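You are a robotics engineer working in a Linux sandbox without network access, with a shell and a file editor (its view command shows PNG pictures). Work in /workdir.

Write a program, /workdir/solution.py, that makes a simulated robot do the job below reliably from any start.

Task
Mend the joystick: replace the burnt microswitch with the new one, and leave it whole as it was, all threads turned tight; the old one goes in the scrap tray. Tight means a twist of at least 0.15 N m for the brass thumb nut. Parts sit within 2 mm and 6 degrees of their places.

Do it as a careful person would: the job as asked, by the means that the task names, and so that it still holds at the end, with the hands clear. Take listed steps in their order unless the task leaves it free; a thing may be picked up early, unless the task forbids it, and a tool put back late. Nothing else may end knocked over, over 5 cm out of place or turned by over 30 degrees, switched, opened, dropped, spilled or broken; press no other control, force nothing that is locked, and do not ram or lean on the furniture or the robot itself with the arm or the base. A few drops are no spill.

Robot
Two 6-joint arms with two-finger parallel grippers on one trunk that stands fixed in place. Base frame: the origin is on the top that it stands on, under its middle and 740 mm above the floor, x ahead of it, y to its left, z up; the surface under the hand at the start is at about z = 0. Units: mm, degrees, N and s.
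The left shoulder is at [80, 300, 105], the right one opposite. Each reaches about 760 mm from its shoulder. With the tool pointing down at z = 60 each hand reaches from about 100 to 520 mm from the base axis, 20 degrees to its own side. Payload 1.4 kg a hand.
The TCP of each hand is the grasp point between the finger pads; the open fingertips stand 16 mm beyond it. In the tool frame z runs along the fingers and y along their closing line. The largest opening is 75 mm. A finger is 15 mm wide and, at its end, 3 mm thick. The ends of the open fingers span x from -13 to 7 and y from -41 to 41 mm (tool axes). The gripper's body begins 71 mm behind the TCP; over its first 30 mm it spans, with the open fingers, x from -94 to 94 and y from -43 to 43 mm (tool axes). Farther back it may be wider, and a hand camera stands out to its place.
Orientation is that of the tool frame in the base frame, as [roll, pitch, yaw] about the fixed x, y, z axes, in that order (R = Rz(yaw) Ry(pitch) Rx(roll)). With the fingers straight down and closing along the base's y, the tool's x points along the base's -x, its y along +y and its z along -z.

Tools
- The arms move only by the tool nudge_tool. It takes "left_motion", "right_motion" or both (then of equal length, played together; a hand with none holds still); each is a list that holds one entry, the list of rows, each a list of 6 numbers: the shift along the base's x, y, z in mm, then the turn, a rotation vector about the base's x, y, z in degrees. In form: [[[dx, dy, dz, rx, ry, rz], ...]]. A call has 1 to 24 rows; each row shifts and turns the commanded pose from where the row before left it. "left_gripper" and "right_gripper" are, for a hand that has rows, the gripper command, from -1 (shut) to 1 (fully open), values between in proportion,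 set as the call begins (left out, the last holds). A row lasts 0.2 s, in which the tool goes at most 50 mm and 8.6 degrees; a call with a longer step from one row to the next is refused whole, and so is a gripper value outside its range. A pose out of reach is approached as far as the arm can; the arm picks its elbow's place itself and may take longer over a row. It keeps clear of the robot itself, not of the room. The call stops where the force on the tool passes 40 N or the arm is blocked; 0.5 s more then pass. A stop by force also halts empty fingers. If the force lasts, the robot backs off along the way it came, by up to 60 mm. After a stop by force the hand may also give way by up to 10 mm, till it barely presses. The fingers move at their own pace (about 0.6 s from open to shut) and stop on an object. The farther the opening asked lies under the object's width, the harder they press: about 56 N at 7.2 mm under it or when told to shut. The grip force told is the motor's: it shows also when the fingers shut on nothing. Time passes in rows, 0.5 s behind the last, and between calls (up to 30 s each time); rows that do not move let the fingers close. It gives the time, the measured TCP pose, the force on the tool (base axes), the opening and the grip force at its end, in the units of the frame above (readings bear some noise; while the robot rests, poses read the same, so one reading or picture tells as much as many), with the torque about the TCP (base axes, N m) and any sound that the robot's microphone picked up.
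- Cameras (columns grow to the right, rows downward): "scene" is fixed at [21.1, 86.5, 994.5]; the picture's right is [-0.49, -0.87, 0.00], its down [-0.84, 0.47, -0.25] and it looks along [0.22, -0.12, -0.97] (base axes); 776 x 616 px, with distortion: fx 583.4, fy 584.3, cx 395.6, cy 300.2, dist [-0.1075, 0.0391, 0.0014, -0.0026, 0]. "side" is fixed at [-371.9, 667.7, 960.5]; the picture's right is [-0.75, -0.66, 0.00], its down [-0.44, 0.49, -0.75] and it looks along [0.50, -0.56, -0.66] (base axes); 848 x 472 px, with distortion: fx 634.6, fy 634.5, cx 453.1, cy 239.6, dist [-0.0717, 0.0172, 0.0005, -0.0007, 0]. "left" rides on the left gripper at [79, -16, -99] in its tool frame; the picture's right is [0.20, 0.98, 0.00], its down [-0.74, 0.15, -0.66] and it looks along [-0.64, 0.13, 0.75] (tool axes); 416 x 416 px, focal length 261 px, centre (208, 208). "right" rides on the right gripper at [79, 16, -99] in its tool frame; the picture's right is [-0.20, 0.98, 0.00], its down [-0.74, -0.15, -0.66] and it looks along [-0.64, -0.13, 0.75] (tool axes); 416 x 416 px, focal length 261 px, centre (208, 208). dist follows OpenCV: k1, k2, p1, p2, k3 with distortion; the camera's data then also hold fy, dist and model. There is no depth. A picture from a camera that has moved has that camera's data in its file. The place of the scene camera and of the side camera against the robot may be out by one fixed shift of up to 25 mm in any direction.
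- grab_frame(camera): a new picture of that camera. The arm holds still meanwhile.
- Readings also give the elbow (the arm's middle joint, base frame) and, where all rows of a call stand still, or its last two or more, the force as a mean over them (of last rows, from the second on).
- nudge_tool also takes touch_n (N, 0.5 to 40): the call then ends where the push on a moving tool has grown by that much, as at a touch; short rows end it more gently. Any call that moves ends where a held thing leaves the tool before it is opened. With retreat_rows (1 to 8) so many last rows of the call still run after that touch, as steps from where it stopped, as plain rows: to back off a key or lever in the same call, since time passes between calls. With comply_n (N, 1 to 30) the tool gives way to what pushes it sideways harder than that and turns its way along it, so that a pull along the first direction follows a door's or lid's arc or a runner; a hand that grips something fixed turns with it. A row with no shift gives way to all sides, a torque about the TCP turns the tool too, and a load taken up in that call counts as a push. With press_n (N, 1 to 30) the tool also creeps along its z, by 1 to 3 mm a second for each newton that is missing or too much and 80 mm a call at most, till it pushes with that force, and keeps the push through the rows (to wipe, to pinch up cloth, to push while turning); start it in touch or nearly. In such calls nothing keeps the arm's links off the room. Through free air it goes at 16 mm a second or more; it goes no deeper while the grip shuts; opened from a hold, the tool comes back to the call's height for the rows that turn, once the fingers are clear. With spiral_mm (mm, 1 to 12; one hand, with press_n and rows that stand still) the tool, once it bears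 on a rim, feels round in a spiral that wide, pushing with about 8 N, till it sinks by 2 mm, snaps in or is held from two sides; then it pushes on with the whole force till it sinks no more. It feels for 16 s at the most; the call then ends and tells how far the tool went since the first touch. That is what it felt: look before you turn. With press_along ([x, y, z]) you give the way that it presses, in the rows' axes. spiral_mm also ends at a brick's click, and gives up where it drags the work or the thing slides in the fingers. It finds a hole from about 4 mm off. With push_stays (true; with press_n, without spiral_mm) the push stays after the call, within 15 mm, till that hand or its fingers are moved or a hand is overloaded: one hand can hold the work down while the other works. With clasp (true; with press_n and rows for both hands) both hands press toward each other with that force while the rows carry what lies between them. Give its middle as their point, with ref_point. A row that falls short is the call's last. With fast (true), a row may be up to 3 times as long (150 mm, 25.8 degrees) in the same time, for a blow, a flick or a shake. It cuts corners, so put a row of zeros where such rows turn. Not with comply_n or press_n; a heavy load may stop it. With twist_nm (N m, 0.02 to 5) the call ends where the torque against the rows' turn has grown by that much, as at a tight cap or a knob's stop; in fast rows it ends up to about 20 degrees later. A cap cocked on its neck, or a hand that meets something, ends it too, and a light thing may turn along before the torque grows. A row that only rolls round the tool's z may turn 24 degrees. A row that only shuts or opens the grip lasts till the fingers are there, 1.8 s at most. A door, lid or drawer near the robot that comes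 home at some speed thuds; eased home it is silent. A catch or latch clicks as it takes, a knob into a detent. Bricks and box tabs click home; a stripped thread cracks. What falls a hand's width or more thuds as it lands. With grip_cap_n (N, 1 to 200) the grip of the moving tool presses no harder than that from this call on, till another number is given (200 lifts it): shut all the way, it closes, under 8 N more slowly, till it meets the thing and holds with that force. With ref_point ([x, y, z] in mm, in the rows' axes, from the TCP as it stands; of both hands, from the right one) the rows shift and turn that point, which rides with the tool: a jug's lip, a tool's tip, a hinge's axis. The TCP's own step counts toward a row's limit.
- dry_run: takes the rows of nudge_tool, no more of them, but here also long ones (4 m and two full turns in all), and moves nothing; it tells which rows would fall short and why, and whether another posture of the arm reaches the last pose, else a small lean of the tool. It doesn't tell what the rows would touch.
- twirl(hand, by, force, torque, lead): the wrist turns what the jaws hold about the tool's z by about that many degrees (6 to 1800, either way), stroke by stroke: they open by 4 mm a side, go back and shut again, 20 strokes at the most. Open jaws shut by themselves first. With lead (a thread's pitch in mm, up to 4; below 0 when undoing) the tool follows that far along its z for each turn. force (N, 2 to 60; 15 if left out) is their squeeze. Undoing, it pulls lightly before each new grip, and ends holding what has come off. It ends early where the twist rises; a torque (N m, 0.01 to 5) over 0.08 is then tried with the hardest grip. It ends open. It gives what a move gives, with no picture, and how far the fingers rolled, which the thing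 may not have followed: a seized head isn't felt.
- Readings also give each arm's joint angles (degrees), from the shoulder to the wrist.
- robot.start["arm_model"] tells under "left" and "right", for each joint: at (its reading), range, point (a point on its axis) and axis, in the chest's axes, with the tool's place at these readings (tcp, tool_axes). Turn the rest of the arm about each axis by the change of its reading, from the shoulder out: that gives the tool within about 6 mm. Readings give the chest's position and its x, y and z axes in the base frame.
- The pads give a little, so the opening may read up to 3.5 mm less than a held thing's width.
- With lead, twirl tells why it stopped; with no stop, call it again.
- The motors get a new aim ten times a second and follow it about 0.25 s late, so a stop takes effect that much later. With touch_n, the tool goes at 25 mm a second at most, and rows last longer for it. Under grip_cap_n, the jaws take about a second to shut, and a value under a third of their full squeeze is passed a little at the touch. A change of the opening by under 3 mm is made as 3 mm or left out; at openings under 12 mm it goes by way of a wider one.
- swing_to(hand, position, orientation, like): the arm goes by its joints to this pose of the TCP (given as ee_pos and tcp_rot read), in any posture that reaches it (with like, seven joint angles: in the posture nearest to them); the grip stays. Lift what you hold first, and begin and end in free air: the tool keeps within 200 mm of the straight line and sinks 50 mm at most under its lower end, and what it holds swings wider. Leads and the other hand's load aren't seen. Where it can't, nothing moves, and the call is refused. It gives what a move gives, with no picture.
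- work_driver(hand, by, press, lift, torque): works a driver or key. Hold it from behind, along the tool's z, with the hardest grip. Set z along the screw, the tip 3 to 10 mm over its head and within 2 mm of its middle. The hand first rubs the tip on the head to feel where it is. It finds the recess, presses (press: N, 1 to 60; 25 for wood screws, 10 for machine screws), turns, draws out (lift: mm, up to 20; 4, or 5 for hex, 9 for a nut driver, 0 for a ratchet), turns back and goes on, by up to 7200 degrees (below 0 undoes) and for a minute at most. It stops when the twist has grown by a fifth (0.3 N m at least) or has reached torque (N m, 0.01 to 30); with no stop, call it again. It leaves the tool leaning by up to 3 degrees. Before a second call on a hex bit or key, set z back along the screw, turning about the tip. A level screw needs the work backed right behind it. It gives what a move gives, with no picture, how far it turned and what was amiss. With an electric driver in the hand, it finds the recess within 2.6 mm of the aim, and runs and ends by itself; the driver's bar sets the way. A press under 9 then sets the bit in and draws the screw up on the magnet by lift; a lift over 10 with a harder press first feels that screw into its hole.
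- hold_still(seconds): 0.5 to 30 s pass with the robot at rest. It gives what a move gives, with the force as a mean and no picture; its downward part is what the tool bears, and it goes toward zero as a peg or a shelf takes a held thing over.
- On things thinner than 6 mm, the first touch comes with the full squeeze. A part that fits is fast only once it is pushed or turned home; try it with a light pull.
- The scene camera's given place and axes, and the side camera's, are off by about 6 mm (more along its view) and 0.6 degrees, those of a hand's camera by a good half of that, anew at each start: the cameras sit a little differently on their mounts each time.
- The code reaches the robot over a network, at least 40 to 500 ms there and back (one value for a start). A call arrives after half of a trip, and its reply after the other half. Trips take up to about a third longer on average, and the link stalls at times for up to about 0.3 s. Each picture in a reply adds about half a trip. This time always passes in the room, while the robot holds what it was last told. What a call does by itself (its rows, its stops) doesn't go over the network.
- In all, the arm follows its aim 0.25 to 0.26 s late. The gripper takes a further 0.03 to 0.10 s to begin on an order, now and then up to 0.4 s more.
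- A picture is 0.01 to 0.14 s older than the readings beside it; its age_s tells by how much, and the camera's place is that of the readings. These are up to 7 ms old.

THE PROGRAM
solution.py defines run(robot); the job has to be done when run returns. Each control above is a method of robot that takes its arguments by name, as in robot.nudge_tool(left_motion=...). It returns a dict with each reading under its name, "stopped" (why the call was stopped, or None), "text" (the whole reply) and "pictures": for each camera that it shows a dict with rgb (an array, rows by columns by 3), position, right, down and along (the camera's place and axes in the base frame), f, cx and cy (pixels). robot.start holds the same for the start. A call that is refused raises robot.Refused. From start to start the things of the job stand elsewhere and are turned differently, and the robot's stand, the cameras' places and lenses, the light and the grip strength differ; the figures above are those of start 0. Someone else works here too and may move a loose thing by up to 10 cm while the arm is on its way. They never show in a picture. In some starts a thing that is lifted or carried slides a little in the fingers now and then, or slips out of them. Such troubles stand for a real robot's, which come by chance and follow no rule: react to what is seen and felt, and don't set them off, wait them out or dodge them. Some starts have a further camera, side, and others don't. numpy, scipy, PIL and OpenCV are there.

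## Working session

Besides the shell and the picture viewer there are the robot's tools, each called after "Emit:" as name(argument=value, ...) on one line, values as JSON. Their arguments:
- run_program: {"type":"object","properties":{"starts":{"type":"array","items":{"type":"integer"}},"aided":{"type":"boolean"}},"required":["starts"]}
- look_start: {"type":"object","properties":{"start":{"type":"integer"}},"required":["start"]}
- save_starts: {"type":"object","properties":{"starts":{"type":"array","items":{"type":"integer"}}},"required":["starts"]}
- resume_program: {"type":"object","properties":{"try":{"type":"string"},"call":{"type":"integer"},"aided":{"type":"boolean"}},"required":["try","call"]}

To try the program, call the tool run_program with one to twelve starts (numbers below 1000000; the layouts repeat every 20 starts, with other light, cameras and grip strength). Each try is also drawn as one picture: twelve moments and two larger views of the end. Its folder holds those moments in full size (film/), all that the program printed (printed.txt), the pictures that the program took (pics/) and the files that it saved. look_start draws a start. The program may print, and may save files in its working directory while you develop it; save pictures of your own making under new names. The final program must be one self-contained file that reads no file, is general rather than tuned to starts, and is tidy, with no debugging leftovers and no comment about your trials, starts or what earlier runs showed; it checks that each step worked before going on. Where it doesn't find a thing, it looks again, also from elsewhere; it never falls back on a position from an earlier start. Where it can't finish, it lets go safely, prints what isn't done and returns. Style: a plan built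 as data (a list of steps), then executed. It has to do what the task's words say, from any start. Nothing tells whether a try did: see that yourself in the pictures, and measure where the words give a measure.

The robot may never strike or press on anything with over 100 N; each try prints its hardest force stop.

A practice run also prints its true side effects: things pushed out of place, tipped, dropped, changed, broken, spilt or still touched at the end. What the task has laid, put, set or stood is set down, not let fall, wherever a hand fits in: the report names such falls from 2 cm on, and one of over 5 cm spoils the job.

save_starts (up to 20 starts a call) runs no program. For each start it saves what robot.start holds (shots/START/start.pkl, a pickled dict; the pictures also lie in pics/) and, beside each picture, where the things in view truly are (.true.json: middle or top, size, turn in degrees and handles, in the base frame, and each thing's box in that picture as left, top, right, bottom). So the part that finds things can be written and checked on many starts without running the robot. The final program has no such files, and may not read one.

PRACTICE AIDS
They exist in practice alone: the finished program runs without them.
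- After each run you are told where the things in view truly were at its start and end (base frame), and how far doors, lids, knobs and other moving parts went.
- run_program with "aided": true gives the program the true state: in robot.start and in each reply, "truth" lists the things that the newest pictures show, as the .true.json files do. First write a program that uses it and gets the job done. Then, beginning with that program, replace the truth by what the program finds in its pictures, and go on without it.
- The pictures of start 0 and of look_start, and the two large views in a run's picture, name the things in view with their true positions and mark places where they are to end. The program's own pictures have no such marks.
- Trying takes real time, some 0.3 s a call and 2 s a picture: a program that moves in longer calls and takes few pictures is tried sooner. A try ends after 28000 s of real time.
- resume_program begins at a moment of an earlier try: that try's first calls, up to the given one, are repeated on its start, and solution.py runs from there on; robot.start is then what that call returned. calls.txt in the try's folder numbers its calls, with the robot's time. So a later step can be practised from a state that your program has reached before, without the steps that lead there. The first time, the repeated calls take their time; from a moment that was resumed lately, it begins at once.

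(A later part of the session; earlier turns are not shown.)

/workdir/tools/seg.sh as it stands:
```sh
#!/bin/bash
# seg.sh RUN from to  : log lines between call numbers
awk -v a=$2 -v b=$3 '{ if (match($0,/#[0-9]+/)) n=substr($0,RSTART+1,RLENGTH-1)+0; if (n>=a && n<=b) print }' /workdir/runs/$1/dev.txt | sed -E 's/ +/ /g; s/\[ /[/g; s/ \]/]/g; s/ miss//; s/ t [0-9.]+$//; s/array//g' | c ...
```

```bash
cd /workdir; grep -h -c "WORK True" runs/021*/dev.txt | tr '\n' ' '; grep -h -c "WORK False" runs/021*/dev.txt | tr '\n' ' '; echo; bash tools/seg.sh 021_start108 28 72 150; bash tools/seg.sh 021_start108 385 425 150
```

```text
4 4 4 0 4 0 0 4 0 0 2 2 0 0 0 0 0 0 0 0 0 0 0 0 
 fit #28 sight joystick 0.82 273 [0.27 0.58 -1.73 0.04 0.36 0.12]
 come_down #29 [-0.42 -0.6 1.2 -0.07 -0.02 -0.02] F [0.2 0.1 1.5] w 39.9 0.0
 fit #30 sight joystick 0.82 289 [-1.06 0.03 -0.6 0.1 -0.03 -0.09]
 come_down #31 [0.3 0.63 0.16 0.18 -0.17 0.06] F [0. 0.9 0.3] w 39.9 0.1
 stroke #32 -181 59 (7,) {} [-0.84 -0.44 0.04 0.16 -0.12 -0.38] F [2.1 0. 2.2] M -0.01 w 22.8 49.1 h 0.67
 stroke #33 59 -181 () {} [0.51 -0.42 -0.26 0.21 0.14 0.] F [0.5 -1.4 0.8] M 0.04 w 39.5 0.1 h 0.67
 fit #34 sight joystick 0.83 283 [0.64 0.18 0.17 -0.13 0.07 0.19]
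 stroke #35 -181 59 (3,) {} [-1.23 -0.84 -0.87 0.16 -0.21 -0.66] F [2.1 0. -0.6] M 0.0 w 22.8 19.1 h 1.33
 stroke #36 59 -181 () {} [1.16 0.45 -1.14 0.25 0.27 0.12] F [-0.3 -1. 0.6] M -0.01 w 39.9 0.0 h 1.33
 stroke #37 -181 59 (3,) {} [-1.93 -1.14 -1.07 0.26 -0.53 -0.27] F [2.4 -1.2 2.3] M 0.0 w 22.8 18.4 h 2.00
 stroke #38 59 -181 () {} [-0.46 0.32 -0.25 -0.26 -0.24 0.17] F [0.6 -0.8 0.3] M 0.01 w 39.9 0.1 h 2.00
 stroke #39 -181 59 (3,) {} [-0.56 0.1 -0.32 0.23 -0.3 -0.26] F [1.6 -0.7 1.2] M -0.04 w 23.2 18.4 h 2.67
 stroke #40 59 -181 () {} [0.5 0.17 0.87 0.06 0.04 0.3] F [-0.3 -1.4 0.6] M 0.04 w 39.9 0.1 h 2.67
 fit #41 sight joystick 0.81 289 [0.82 -0.22 -0.24 -0.09 0.03 0.19]
 stroke #42 -181 59 (3,) {} [-1.23 -0.46 0.73 -0.07 -0.2 -0.72] F [0.9 0.6 1.7] M -0.01 w 22.8 18.9 h 3.33
 stroke #43 59 -181 () {} [0.75 -0.83 0.25 -0.01 0.11 -0.09] F [-0.4 -0.1 0.7] M 0.04 w 39.9 0.1 h 3.33
 stroke #44 -181 59 (3,) {} [-2.04 -1.39 0.16 -0.06 -0.38 -0.83] F [2.2 -0.6 0.7] M -0.01 w 22.8 19.4 h 4.00
 stroke #45 59 -181 () {} [-0.5 2.69 -0.96 -0.16 -0.01 0.3] F [-0.7 -1.5 -0.1] M 0.0 w 39.9 0.0 h 4.00
 stroke #46 -181 59 (3,) {} [7.95 1.67 -0.86 1.28 -0.98 -0.04] F [2.7 0.3 1.2] M -0.05 w 23.2 18.4 h 4.67
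 stroke #47 59 -181 () {} [1.23 -0.25 0.07 -0.06 0.09 0.11] F [-0.2 -0.8 0.3] M 0.04 w 39.9 0.0 h 4.67
 fit #48 sight joystick 0.78 283 [5.84 2.42 -0.49 -0.13 0.17 -4.24]
 #49 nudge_tool {'fast': True, 'left_gripper': -0.43999999999999995} stopped in row 14 (left hand): the held thing left the tool; the commanded pose i
Trouble: the hand was stopped in turning the left nut.
 recover #50 [-0.1 -0.84 2.78 -0.52 -0.36 0.02] F [-0.7 0.7 -1.3] w 19.8 0.0
== unscrew left nut #50
 go #52 left [258. -16. 163.] -180 [-2.95 -3.94 -2.26 0.88 -0.32 0.14]
 fit #53 sight joystick 0.79 284 [-1.01 -1. -0.07 0.05 -0.09 -0.43]
 fit #53 gauge left nut 0.85 13 [0.32 0.3 0.45 -0.02 0.05 0.]
 come_down #54 [3.52 4.17 2.91 -0.87 -0.77 0.43] F [0.4 -0.8 0.7] w 39.5 0.1
 come_down #55 [1.01 1.11 1.05 -0.31 -0.08 0.03] F [-0.3 0.3 0.6] w 39.5 0.1
 fit #56 sight joystick 0.80 282 [1.04 1.27 -0.25 -0.02 0.12 0.09]
 come_down #57 [0.15 1.04 0.73 0. -0.14 0.01] F [-0.3 0.4 -0.6] w 39.5 0.0
 fit #58 sight joystick 0.80 285 [-0.1 -0.31 0.04 -0.13 0.12 0.07]
 come_down #59 [0.43 -1.24 1.63 -0.02 -0.15 0.06] F [-0.5 0.1 0.7] w 39.5 0.1
 come_down #60 [-0.43 -0.37 -0.19 -0.04 0. 0.05] F [0. -0.4 -0.3] w 39.5 0.1
 stroke #61 -180 60 (7,) {} [12.01 1.19 -1.18 0.47 -0.77 0.39] F [2.9 -0.7 0.6] M -0.03 w 22.4 49.2 h 5.33
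 comes_off #62 [11.44 1.95 -5.5 0.7 -0.64 0.7] F [3.4 -0.1 -2.4] w 22.4 48.6
 comes_off #63 [11.71 2.3 -8.57 1.17 -0.61 0.8] F [1.3 1.2 -8.1] w 22.4 48.7
 comes_off #64 [12. 1.71 -1.41 0.44 -1.04 1.13] F [4.5 -2.4 0.8] w 22.4 48.4
 stroke #65 60 -180 () {} [4.27 1.88 0.42 -0.17 -0.2 0.35] F [-0.7 0.5 -0.7] M 0.01 w 39.5 0.0 h 5.33
 fit #66 sight joystick 0.38 138 BAD
 fit #67 sight joystick 0.78 285 [8.48 2.7 -0.01 0.05 0.24 -6.39]
 #68 nudge_tool {'fast': True, 'left_gripper': -0.43999999999999995} stopped in row 10 (left hand): the held thing left the tool; the commanded pose i
Trouble: the hand was stopped in turning the left nut.
 recover #69 [6.55 -8.37 1.03 -2.63 -1.79 0.08] F [-0.3 1.1 -1.2] w 20.5 0.0
== unscrew left nut #69
 go #71 left [271. -14. 164.] -178 [-3.21 0.82 -1.72 0.32 -0.18 0.02]
 fit #72 sight joystick 0.77 283 [-0.6 -0.75 -0.11 0.03 0.08 -0.2]
 fit #72 gauge left nut 0.85 12 [0.25 -0.14 0.6 -0.07 0.04 -0.]
 fit #385 sight joystick 0.87 122 [-1.95 -2.18 0.33 0.17 -0.32 -0.04]
 fit #385 watch_held left nut 0.82 5 [-0.01 -0. -0.01 -0.01 -0. -0.]
 fit #385 watch_held left nut 0.83 5 [-0.02 0.1 -0.12 -0.27 0. -0.]
 come_down #386 [-0.58 0.06 -0.41 0.03 -0.15 0.16] F [0.4 -0.4 0.4] w 23.2 28.8
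 come_down #387 [1.01 -0.4 0.48 -0.15 -0.2 -0.15] F [0.2 -0.1 -0.6] w 23.2 28.5
 start_nut #388 [-0.18 -0.09 3.53 0. -0.12 -0.27] F [1.4 -0.6 5.1] w 23.2 28.6
 stroke #389 58 -178 (3,) {'press': 3} [-0.54 -0.35 -0.72 0.28 -0.6 0.31] F [0.9 0.4 0.3] M -0.01 w 22.8 19.3 h 5.74
 comes_off #390 [0.02 0.4 -4.79 0.52 -0.36 0.16] F [1. 1.5 -5.1] w 22.8 19.6
 comes_off #391 [-0.3 -0.15 -0.39 0.44 -0.43 0.13] F [-0.1 -0.1 -0.8] w 22.8 19.7
 stroke #392 -178 58 () {} [-0.32 -1.05 -0.44 -0.08 0.24 -0.55] F [0.3 -1.2 1.] M -0.01 w 39.9 0.1 h 5.74
 fit #393 sight joystick 0.86 132 [-0.29 -0.36 0.21 0.19 -0.18 0.03]
 stroke #394 58 -178 (3,) {'press': np.int64(3)} [1.91 0.18 -0.71 -0.03 -0.8 0.8] F [1.6 -2.4 2.2] M 0.04 w 23.2 19.4 h 5.09
 stroke #395 -178 58 () {} [0.16 0.77 1.48 -0.15 -0.08 0.34] F [1.3 -1.2 0.7] M -0.05 w 39.9 0.1 h 5.09
 stroke #396 58 -178 (3,) {'press': np.int64(0)} [1.49 -0.82 0.64 0.4 -1.01 0.88] F [1.4 1. 0.6] M 0.06 w 22.8 18.9 h 4.43
 stroke #397 -178 58 () {} [-0.22 -1.53 -2.47 0.35 -0.02 -0.19] F [1.7 -1.2 0.1] M -0.02 w 39.9 0.1 h 4.43
 stroke #398 58 -178 (3,) {'press': np.int64(0)} [7.03 -0.34 -2.1 0.3 -1.46 0.94] F [1.8 0.4 -1.] M 0.04 w 23.2 23.8 h 3.78
 stroke #399 -178 58 () {} [-1.26 -0.24 0.71 -0.13 0.15 0.05] F [0.7 -1.4 0.6] M -0.04 w 40.3 0.1 h 3.78
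 fit #400 sight joystick 0.85 132 [3.21 0.9 -0.02 0.24 -0.15 -2.66]
 stroke #401 58 -178 (3,) {'press': np.int64(0)} [16.34 -1.41 1. -0.39 -3.64 1.21] F [3.6 -1.6 0.] M 0.0 w 23.2 23.4 h 3.12
 stroke #402 -178 58 () {} [35.02 -14.92 8.49 -4.46 -7.81 2.15] F [6.5 -1.2 1.8] M -0.06 w 39.5 0.0 h 3.12
Trouble: the fingers have no hold on the left nut.
 recover #404 [0.4 -0.47 0.36 -0.19 -0.37 -0.14] F [-1.2 0.4 -0.8] w 20.5 0.1
== screw_on left nut #404
 go #405 left [278. -14. 161.] -177 [-0.86 -0.46 -2.24 0.04 -0. -0.26]
 fit #406 sight joystick 0.32 122 BAD
 fit #407 sight joystick 0.77 321 [9.83 3.8 -0.22 0.34 0.01 -7.43]
 fit #407 gauge left nut 0.81 12 [0.23 0.66 -0.78 -0.07 0.05 0.]
 come_down #408 [1.71 0.69 1.77 -0.42 -0.97 0.37] F [0.2 -0.1 0.] w 39.5 0.1
 come_down #409 [-1.16 0.64 -1.21 0.53 0.15 0.2] F [-0.2 -0.4 0.2] w 39.5 0.2
 fit #410 sight joystick 0.72 305 [-0.23 0.48 0.03 -0.19 0.47 -0.15]
 come_down #411 [-0.8 -1.56 1.16 -0.17 -0.22 -0.18] F [0.7 0.1 0.1] w 39.5 0.1
 fit #412 sight joystick 0.72 304 [-0.04 -0.35 -0.27 -0.02 0.1 -0.07]
 come_down #413 [-0.3 0.04 2.36 -0.23 -0.28 -0.19] F [-0.4 0. 0.4] w 39.5 0.0
 come_down #414 [-0.03 -0.5 -2.44 0.34 0.37 -0.07] F [-0.3 0.8 -0.2] w 39.5 0.1
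 come_down #415 [0.29 0.77 0.46 -0.33 0.06 -0.06] F [0.2 0.7 -0.1] w 39.5 0.0
 stroke #416 -177 59 () {} [-1.38 -0.29 -0.98 -0.14 0.14 -0.21] F [1.3 -1.6 0.7] M -0.03 w 39.5 0.0 h 3.12
 fit #417 sight joystick 0.84 108 [-0.95 -0.57 0.87 0.08 0.55 -0.24]
 stroke #418 59 -177 (3,) {'press': np.int64(0)} [16.54 -3.84 -0.87 -0.21 -2.18 1.29] F [4.9 -1.6 -0.1] M 0.03 w 23.2 18.3 h 2.47
 stroke #419 -177 59 () {} [36.68 -23.08 11.66 -6.11 -7.43 1.94] F [6.2 -2.7 1.4] M -0.11 w 39.5 0.1 h 2.47
Trouble: the fingers have no hold on the left nut.
 recover #421 [1.03 0.59 4.44 0.19 0.15 -0.06] F [-0.4 1.3 -1.8] w 21.3 0.0
== screw_on left nut #421
 go #422 left [293. -14. 160.] -175 [2.28 -0.71 3.27 0.18 -0.07 0.14]
 fit #423 sight joystick 0.22 88 BAD
 fit #424 sight joystick 0.77 331 [11.08 3.81 0.2 0.2 0.08 -9.89]
 fit #424 gauge left nut 0.86 12 [-0.18 0.62 -1.17 0.01 0.06 -0.]
 come_down #425 [0.14 1.27 -1.17 0.01 -0.01 0.27] F [-1. -0.4 0.7] w 40.3 0.0
```

```bash
cd /workdir; wc -l dev/*.py; cat dev/a_geom.py dev/e_arm.py dev/f_hand.py
```

```text
    72 dev/a_geom.py
   128 dev/b_shape.py
   225 dev/c_vision.py
   172 dev/d_parts.py
    47 dev/e_arm.py
   280 dev/f_hand.py
   235 dev/g_bench.py
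   269 dev/h_finder.py
   252 dev/i_carry.py
   336 dev/j_mend.py
    49 dev/k_plan.py
    41 dev/x_base.py
  2106 total
from dataclasses import dataclass
from itertools import product

import cv2
import numpy as np
from scipy.linalg import block_diag
from scipy.ndimage import gaussian_filter1d, grey_opening, minimum_filter
from scipy.spatial.transform import Rotation

HANDS = ("left", "right")


# ---------------------------------------------------------------- poses (4 x 4; mm, degrees)

def pose(p=(0, 0, 0), turn=(0, 0, 0)):
    T = np.eye(4)
    T[:3, :3] = cv2.Rodrigues(np.radians(np.asarray(turn, float)))[0]
    T[:3, 3] = p
    return T


def flat(x, y, z=0.0, yaw=0.0):
    return pose((x, y, z), (0, 0, yaw))


def inv(T):
    U = np.eye(4)
    U[:3, :3] = T[:3, :3].T
    U[:3, 3] = -T[:3, :3].T @ T[:3, 3]
    return U


def apply(T, points):
    return np.asarray(points, float) @ T[:3, :3].T + T[:3, 3]


def gap(A, B):
    """Shift and turn, in the outer frame's axes, that take pose B to pose A."""
    turn = Rotation.from_matrix(A[:3, :3] @ B[:3, :3].T).as_rotvec(degrees=True)
    return np.r_[A[:3, 3] - B[:3, 3], turn]


def moved(T, step):
    """The pose after a shift and a turn about its own origin, in the outer frame's axes."""
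    step = np.r_[step, np.zeros(6 - len(step))]
    U = pose(turn=step[3:]) @ T
    U[:3, 3] = T[:3, 3] + step[:3]
    return U


def raised(T, height):
    return moved(T, (0, 0, height))


def yaw_of(T):
    return np.degrees(np.arctan2(T[1, 0], T[0, 0]))


def tilt_of(T):
    return np.degrees(np.arccos(np.clip(T[2, 2], -1, 1)))


def wrap(angle, period=360.0):
    return (angle + period / 2) % period - period / 2


def unit(v):
    return v / (np.linalg.norm(v, axis=-1, keepdims=True) + 1e-12)


norm = np.linalg.norm

# ---------------------------------------------------------------- arm kinematics

JOINTS = [0, 1, 3, 4, 5, 6]


class Chain:
    def __init__(self, start, hand):
        model = start["arm_model"][hand]
        self.at = np.array(model["at"])[JOINTS]
        self.range = np.array(model["range"])[JOINTS]
        self.points = np.array(model["point"])[JOINTS] + start["chest position"]
        self.axes = unit(np.array(model["axis"])[JOINTS])
        self.tool = pose(np.array(model["tcp"]) + start["chest position"])
        self.tool[:3, :3] = Rotation.from_matrix(np.array(model["tool_axes"]).T).as_matrix()

    def frames(self, q):
        """The tool's pose, and a point on each joint's axis with that axis."""
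        R, p = np.eye(3), np.zeros(3)
        points, axes = np.empty((6, 3)), np.empty((6, 3))
        for k in range(6):
            points[k], axes[k] = R @ self.points[k] + p, R @ self.axes[k]
            R = R @ cv2.Rodrigues(self.axes[k] * np.radians(q[k] - self.at[k]))[0]
            p = points[k] - R @ self.points[k]
        T = np.eye(4)
        T[:3, :3], T[:3, 3] = R, p
        return T @ self.tool, points, axes

    def forward(self, q):
        return self.frames(q)[0]

    def jacobian(self, q):
        T, points, axes = self.frames(q)
        return T, np.vstack([np.radians(np.cross(axes, T[:3, 3] - points).T), axes.T])

    def inverse(self, T, q):
        """Joint angles for a pose, from q on; None if it is out of reach."""
        q = np.array(q, float)
        for _ in range(30):
            now, J = self.jacobian(q)
            miss = gap(T, now)
            if np.abs(miss).max() < 2e-3:
                return q
            step = np.linalg.solve(J.T @ J + 1e-4 * np.eye(6), J.T @ miss)
            q += step * min(1.0, 25 / np.abs(step).max())
        return None


# ---------------------------------------------------------------- one arm with its gripper and camera

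FRICTION_LAG = np.array([0.2, 0.45, 0.42, 0.23, 0.2, 0.32])   # degrees that a joint trails its command
GEAR_PLAY = np.array([0.14, 0.03, 0.03, 0.03, 0.03, 0.03])   # degrees that a link trails its motor

# What the readings miss: joint offsets, the arm's stand, the tool's seat, gear play and a remainder of the place.
ERROR_MEAN = np.r_[0, 0.4, 0, 0.6, 0, 0, 2.5, 0, 0, 0, -0.35, 0, 0, 0, -1.5, 0, 0, 0, -GEAR_PLAY, np.zeros(6)]
ERROR_SPREAD = np.r_[0.5, 0.8, 0.8, 2.4, 1.8, 2.6, 3.5, 3.5, 1.5, 0.4, 0.4, 0.5, 1, 1, 1, 0.4, 0.4, 0.4,
                     0.05, 0.03, 0.03, 0.03, 0.03, 0.03, 0.7, 0.7, 0.7, 0.25, 0.25, 0.25]
REMAINDER = slice(24, 30)
ALLOWANCE = np.array([4, 4, 4, 1, 1, 1])


class Trouble(Exception):
    """A step did not go as it should."""


class Belief:
    """How far the arms' errors and the things' poses may be off, as one covariance."""

    def __init__(self):
        self.doubt, self.members = np.zeros((0, 0)), []

    def enrol(self, member, doubt):
        self.members.append(member)
        self.doubt = block_diag(self.doubt, doubt)
        return np.arange(len(self.doubt) - len(doubt), len(self.doubt))

    def loosen(self, span, spread, kept=1.0):
        self.doubt[span] *= kept
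        self.doubt[:, span] *= kept
        self.doubt[span, span] += np.square(spread)


def carry(frame, point):
    """Takes a shift and turn in a frame's own axes to the shift and turn of a point in the outer axes."""
    R = frame[:3, :3]
    return np.block([[R, np.radians(np.cross(R.T, point - frame[:3, 3]).T)], [np.zeros((3, 3)), R]])


def tool_at(p, yaw, lean=0.0):
    """The tool with its fingers down and its camera looking toward yaw; lean swings the fingers that way."""
    return pose(p, (0, 0, yaw)) @ pose(turn=(0, 180 - lean, 0))


def heading(T):
    """The way that the tool's camera looks, seen from above."""
    return np.degrees(np.arctan2(T[..., 1, 1], T[..., 0, 1])) - 90


def eased(count):
    """Shares of a way for that many rows, with a soft start and end."""
    shares = np.linspace(0, 1, count + 1)[1:]
    return 0.5 * shares + 0.25 * (1 - np.cos(np.pi * shares))


def between(A, B, share):
    return moved(A, gap(B, A) * share)


class Hand:
    """Moves by true poses of the tool: it learns from pictures how far the readings are off."""

    def __init__(self, robot, name, belief):
        self.robot, self.name, self.belief = robot, name, belief
        self.side = 1 if name == "left" else -1
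        self.chain = Chain(robot.start, name)
        self.q = np.array(robot.start[name + "_joint angles"])[JOINTS]
        spread = np.diag(ERROR_SPREAD)   # the tool's place is read far better than its joints' offsets alone would leave it
        spread[6:8, :6] = -self.chain.jacobian(self.q)[1][:2] * ERROR_SPREAD[:6]
        self.error, self.span = ERROR_MEAN.copy(), belief.enrol(self, spread @ spread.T)
        self.lag = np.c_[np.zeros(6), FRICTION_LAG]
        self.lag_doubt = np.array([np.diag([0.3, 0.15]) ** 2] * 6)
        self.play, self.allowance = np.zeros(6), np.zeros(6)
        self.read(robot.start)
        self.lose_command()
        self.mount, self.mount_weight = nominal_mount(name), 0.0
        self.held = None

    # --- readings

    def read(self, reply):
        T = pose(reply[self.name + "_ee_pos"])
        T[:3, :3] = Rotation.from_euler("xyz", reply[self.name + "_tcp_rot"], degrees=True).as_matrix()
        q = self.chain.inverse(T, np.array(reply[self.name + "_joint angles"])[JOINTS])
        self.play = np.clip(self.play + (q - self.q) / GEAR_PLAY, -1, 1)
        kept = np.exp(-norm(q - self.q) / 40)
        self.error[REMAINDER] *= kept
        self.belief.loosen(self.span[REMAINDER], ERROR_SPREAD[REMAINDER] * np.sqrt(1 - kept ** 2), kept)
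        self.q, self.reply = q, reply
        self.width = reply[self.name + "_grip_width"]
        self.force = np.array(reply[self.name + "_contact_force"])
        self.squeeze = reply[self.name + "_gripper_force"]
        self.twist = reply[self.name + "_ft_torque"][2]

    def adjust(self, step):
        self.error += step

    def lose_command(self, way=0):
        """After a row that falls short, the command is only known to be near the arm, or ahead the way it went."""
        self.command = self.chain.forward(self.q + way * self.lag[:, 1])
        self.lag[:, 0] = 0
        self.lag_doubt[:, 0, 1] = self.lag_doubt[:, 1, 0] = 0
        self.lag_doubt[:, 0, 0] = 1.0

    def true_pose(self, q=None, play=None):
        q, play = self.q if q is None else q, self.play if play is None else play
        joints, stand, seat, plays, remainder = self.error.reshape(5, 6)
        foot = pose(self.chain.points[0])
        T = self.chain.forward(q + joints + plays * play) @ pose(seat[:3], seat[3:])
        return moved(moved(foot, stand) @ inv(foot) @ T, remainder)

    def error_rates(self):
        T, J = self.chain.jacobian(self.q)
        return np.hstack([J, carry(pose(self.chain.points[0]), T[:3, 3]), carry(T, T[:3, 3]), J * self.play, np.eye(6)])

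    def bearing(self, point):
        x, y = point[:2] - self.chain.points[0, :2]
        return np.degrees(np.arctan2(y, x))

    def distance(self, point):
        return norm(point[:2] - self.chain.points[0, :2])

    def body_room(self, q):
        """How far the hand surely stays from where the robot would stop it, at these joint readings."""
        mirror = np.array([1, self.side, 1])
        balls = apply(self.chain.forward(q), HAND_BALLS[:, :3] * mirror) * mirror
        offsets, along = balls[:, None] - BODY_RODS[:, :3], BODY_RODS[:, 3:6] - BODY_RODS[:, :3]
        shares = np.clip(np.sum(offsets * along, axis=2) / np.sum(along ** 2, axis=1), 0, 1)
        return np.min(norm(offsets - shares[..., None] * along, axis=2) - HAND_BALLS[:, 3:] - BODY_RODS[:, 6]) - 10

    def joints_for(self, T, q=None, play=None, give=0.2, margin=1.2):
        """Readings of the joints that put the tool truly at a pose, its axes within give degrees; else None."""
        if q is None:
            bearing, senses = self.bearing(T[:3, 3]), np.sign(self.chain.axes[:, 2])
            q = [senses[0] * bearing, 20, 85, 60, 90, senses[5] * wrap(heading(T) - bearing)]
        low, high = (self.chain.range + [margin, -margin]).T
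        q, weights = np.clip(q, low, high), np.array([1, 1, 1, 0.1, 0.1, 0.1])
        for _ in range(25):
            miss = gap(T, self.true_pose(q, play))
            J = self.chain.jacobian(q)[1] * weights[:, None]
            for _ in range(3):
                step = np.linalg.solve(J.T @ J + 1e-5 * np.eye(6), J.T @ (miss * weights))
                blocked = ((q <= low) & (step < 0)) | ((q >= high) & (step > 0))
                if not blocked.any():
                    break
                J[:, blocked] = 0
            if np.abs(step).max() < 0.003:
                break
            q = np.clip(q + step * min(1.0, 25 / np.abs(step).max()), low, high)
        return q if norm(miss[:3]) < 0.3 and norm(miss[3:]) < give else None

    def joints_along(self, poses):
        """Joint readings for one pose after another, with the gears' play taken up."""
        path, q, play = [], self.q, self.play
        for T in poses:
            aim = self.joints_for(T, q, play, give=16)
            if aim is None:
                raise Trouble(f"the {self.name} arm does not reach")
            slid = np.clip(play + (aim - q) / GEAR_PLAY, -1, 1)
            q, play = aim - self.error[18:24] * (slid - play), slid
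            path.append(q)
        return path

    # --- moving

    def send(self, commands, opening=None, **options):
        """Play commanded poses as rows. Tells whether all were played."""
        rows = [gap(B, A).tolist() for A, B in zip([self.command, *commands], commands)]
        if opening is not None:
            options[self.name + "_gripper"] = float(np.clip(opening / 37.5 - 1, -1, 1))
        self.read(self.robot.nudge_tool(**{self.name + "_motion": [rows]}, **options))
        self.command = commands[-1]
        cut_short = self.reply["stopped"] or any("out of reach" in key for key in self.reply)
        if cut_short:
            self.lose_command()
        if self.held and self.squeeze < 2.5:
            part = self.held
            part.lose()
            raise Trouble(f"the {part.name} slipped out of the fingers")
        return not cut_short

    def follow(self, path, free=True, steady=False, wait=0, **options):
        """Go through joint readings, a row each, with each joint's command led by its friction.

        A free move touches nothing, so it shows that friction. A steady one keeps the leads as they are.
        """
        lead, last, way = self.chain.inverse(self.command, self.q) - self.q, self.q.copy(), np.zeros(6)
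        longest = 3 if options.get("fast") else 1
        commands = [self.command] * wait
        for q in path:
            going = np.abs(q - last) > 0.04
            way[going], last[going] = np.sign(q - last)[going], q[going]
            lead = lead if steady else np.where(way != 0, self.lag[:, 0] + way * self.lag[:, 1], lead)
            command = self.chain.forward(np.clip(last + lead, *(self.chain.range + [0.3, -0.3]).T))
            before = commands[-1] if commands else self.command
            step = gap(command, before)
            parts = int(max(norm(step[:3]) / 49, norm(step[3:]) / 8.5) / longest) + 1
            commands += [between(before, command, (k + 1) / parts) for k in range(parts)]
        start = self.q
        for k in range(0, len(commands), 24):
            if not self.send(commands[k:k + 24], **options):
                return False
        if free:
            self.learn_lag(last + lead - self.q, way, norm(self.q - start))
        return True

    def learn_lag(self, seen, way, travel):
        if np.abs((seen - self.lag[:, 0] - way * self.lag[:, 1]) * way).max() > 1.0:
            if norm(self.force) < 4:
                self.lose_command(way)
            return
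        self.lag_doubt += np.diag([0.02 ** 2 + (0.004 * travel) ** 2, 0.025 ** 2 + (0.001 * travel) ** 2])
        for k in np.flatnonzero(way):
            h = np.array([1, way[k]])
            gain = self.lag_doubt[k] @ h / (h @ self.lag_doubt[k] @ h + 0.08 ** 2)
            self.lag[k] += gain * (seen[k] - h @ self.lag[k])
            self.lag_doubt[k] -= np.outer(gain, h @ self.lag_doubt[k])
        self.lag[:, 1] = np.clip(self.lag[:, 1], 0.3 * FRICTION_LAG, 2.5 * FRICTION_LAG)

    def line(self, T, pace=20.0, **options):
        """Go straight to a true pose, at about pace mm a row."""
        here = self.true_pose()
        step = gap(T, here)
        count = int(np.ceil(1.3 * max(norm(step[:3]) / pace, norm(step[3:]) / 6) + 0.7))
        return self.follow(self.joints_along([between(here, T, share) for share in eased(count)]), **options)

    def sweep(self, way, **options):
        """Go through joint readings without a halt."""
        way, self.allowance = np.array([self.q, *way]), np.zeros(6)
        lengths = [0.0]
        for a, b in zip(way, way[1:]):
            step = gap(self.chain.forward(a), self.chain.forward(b))
            lengths.append(lengths[-1] + max(norm(step[:3]) / 36, norm(step[3:]) / 6.4, np.abs(a - b).max() / 8, 1e-3))
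        reached = eased(int(lengths[-1] * 1.05) + 2) * lengths[-1]
        return self.follow(np.array([np.interp(reached, lengths, column) for column in way.T]).T, **options)

    def come_down(self, T):
        """Go to a true pose from a little above, with every joint under way, so that each time it ends alike.

        It allows for how it missed the last times at this place.
        """
        end = self.joints_along([raised(T, 7), moved(T, self.allowance)])[1]
        J, back = self.chain.jacobian(end)[1], np.array([0.7, -1.2, -1.2, 0, 0, 1.5])
        back[3:5] = np.clip(-np.linalg.solve(J[:2, 3:5], J[:2, :3] @ back[:3]), -3, 3)
        self.follow([*np.linspace(self.q, end + back, 4)[1:], *(end + back * (1 - s) for s in eased(5))], free=False)
        gain = 0.4 if self.allowance.any() else 0.75
        self.allowance = np.clip(self.allowance + gain * gap(T, self.true_pose()), -ALLOWANCE, ALLOWANCE)

    def jaws(self, opening, **options):
        self.send([self.command], opening, **options)
        return self.width

    # --- seeing

    def look(self):
        """A picture taken with the arm at rest."""
        for _ in range(3):
            picture = Picture(self.robot.grab_frame(camera=self.name)["pictures"][self.name])
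            expected = self.chain.forward(self.q) @ nominal_mount(self.name)
            if norm(gap(picture.read_pose, expected)[:3]) < 2.5:
                break
            self.send([self.command])
        return picture

    def camera(self):
        return self.true_pose() @ self.mount

    def own_parts(self):
        """The fingers and the palm in the camera's frame."""
        return [(shape, inv(self.mount) @ T) for shape, T in [*fingers_at(max(self.width, 0)), (PALM, np.eye(4))]]

    def find_mount(self, picture):
        """Where the camera sits on the hand, from the fingers' outline."""
        found = fit(picture, fingers_at(self.width), inv(nominal_mount(self.name)), np.diag([3, 3, 3, 0.25, 0.25, 0.25]) ** 2)
        if found.share > 0.3:
            self.mount_weight += found.amount
            self.mount = between(self.mount, inv(found.T), found.amount / self.mount_weight)
```

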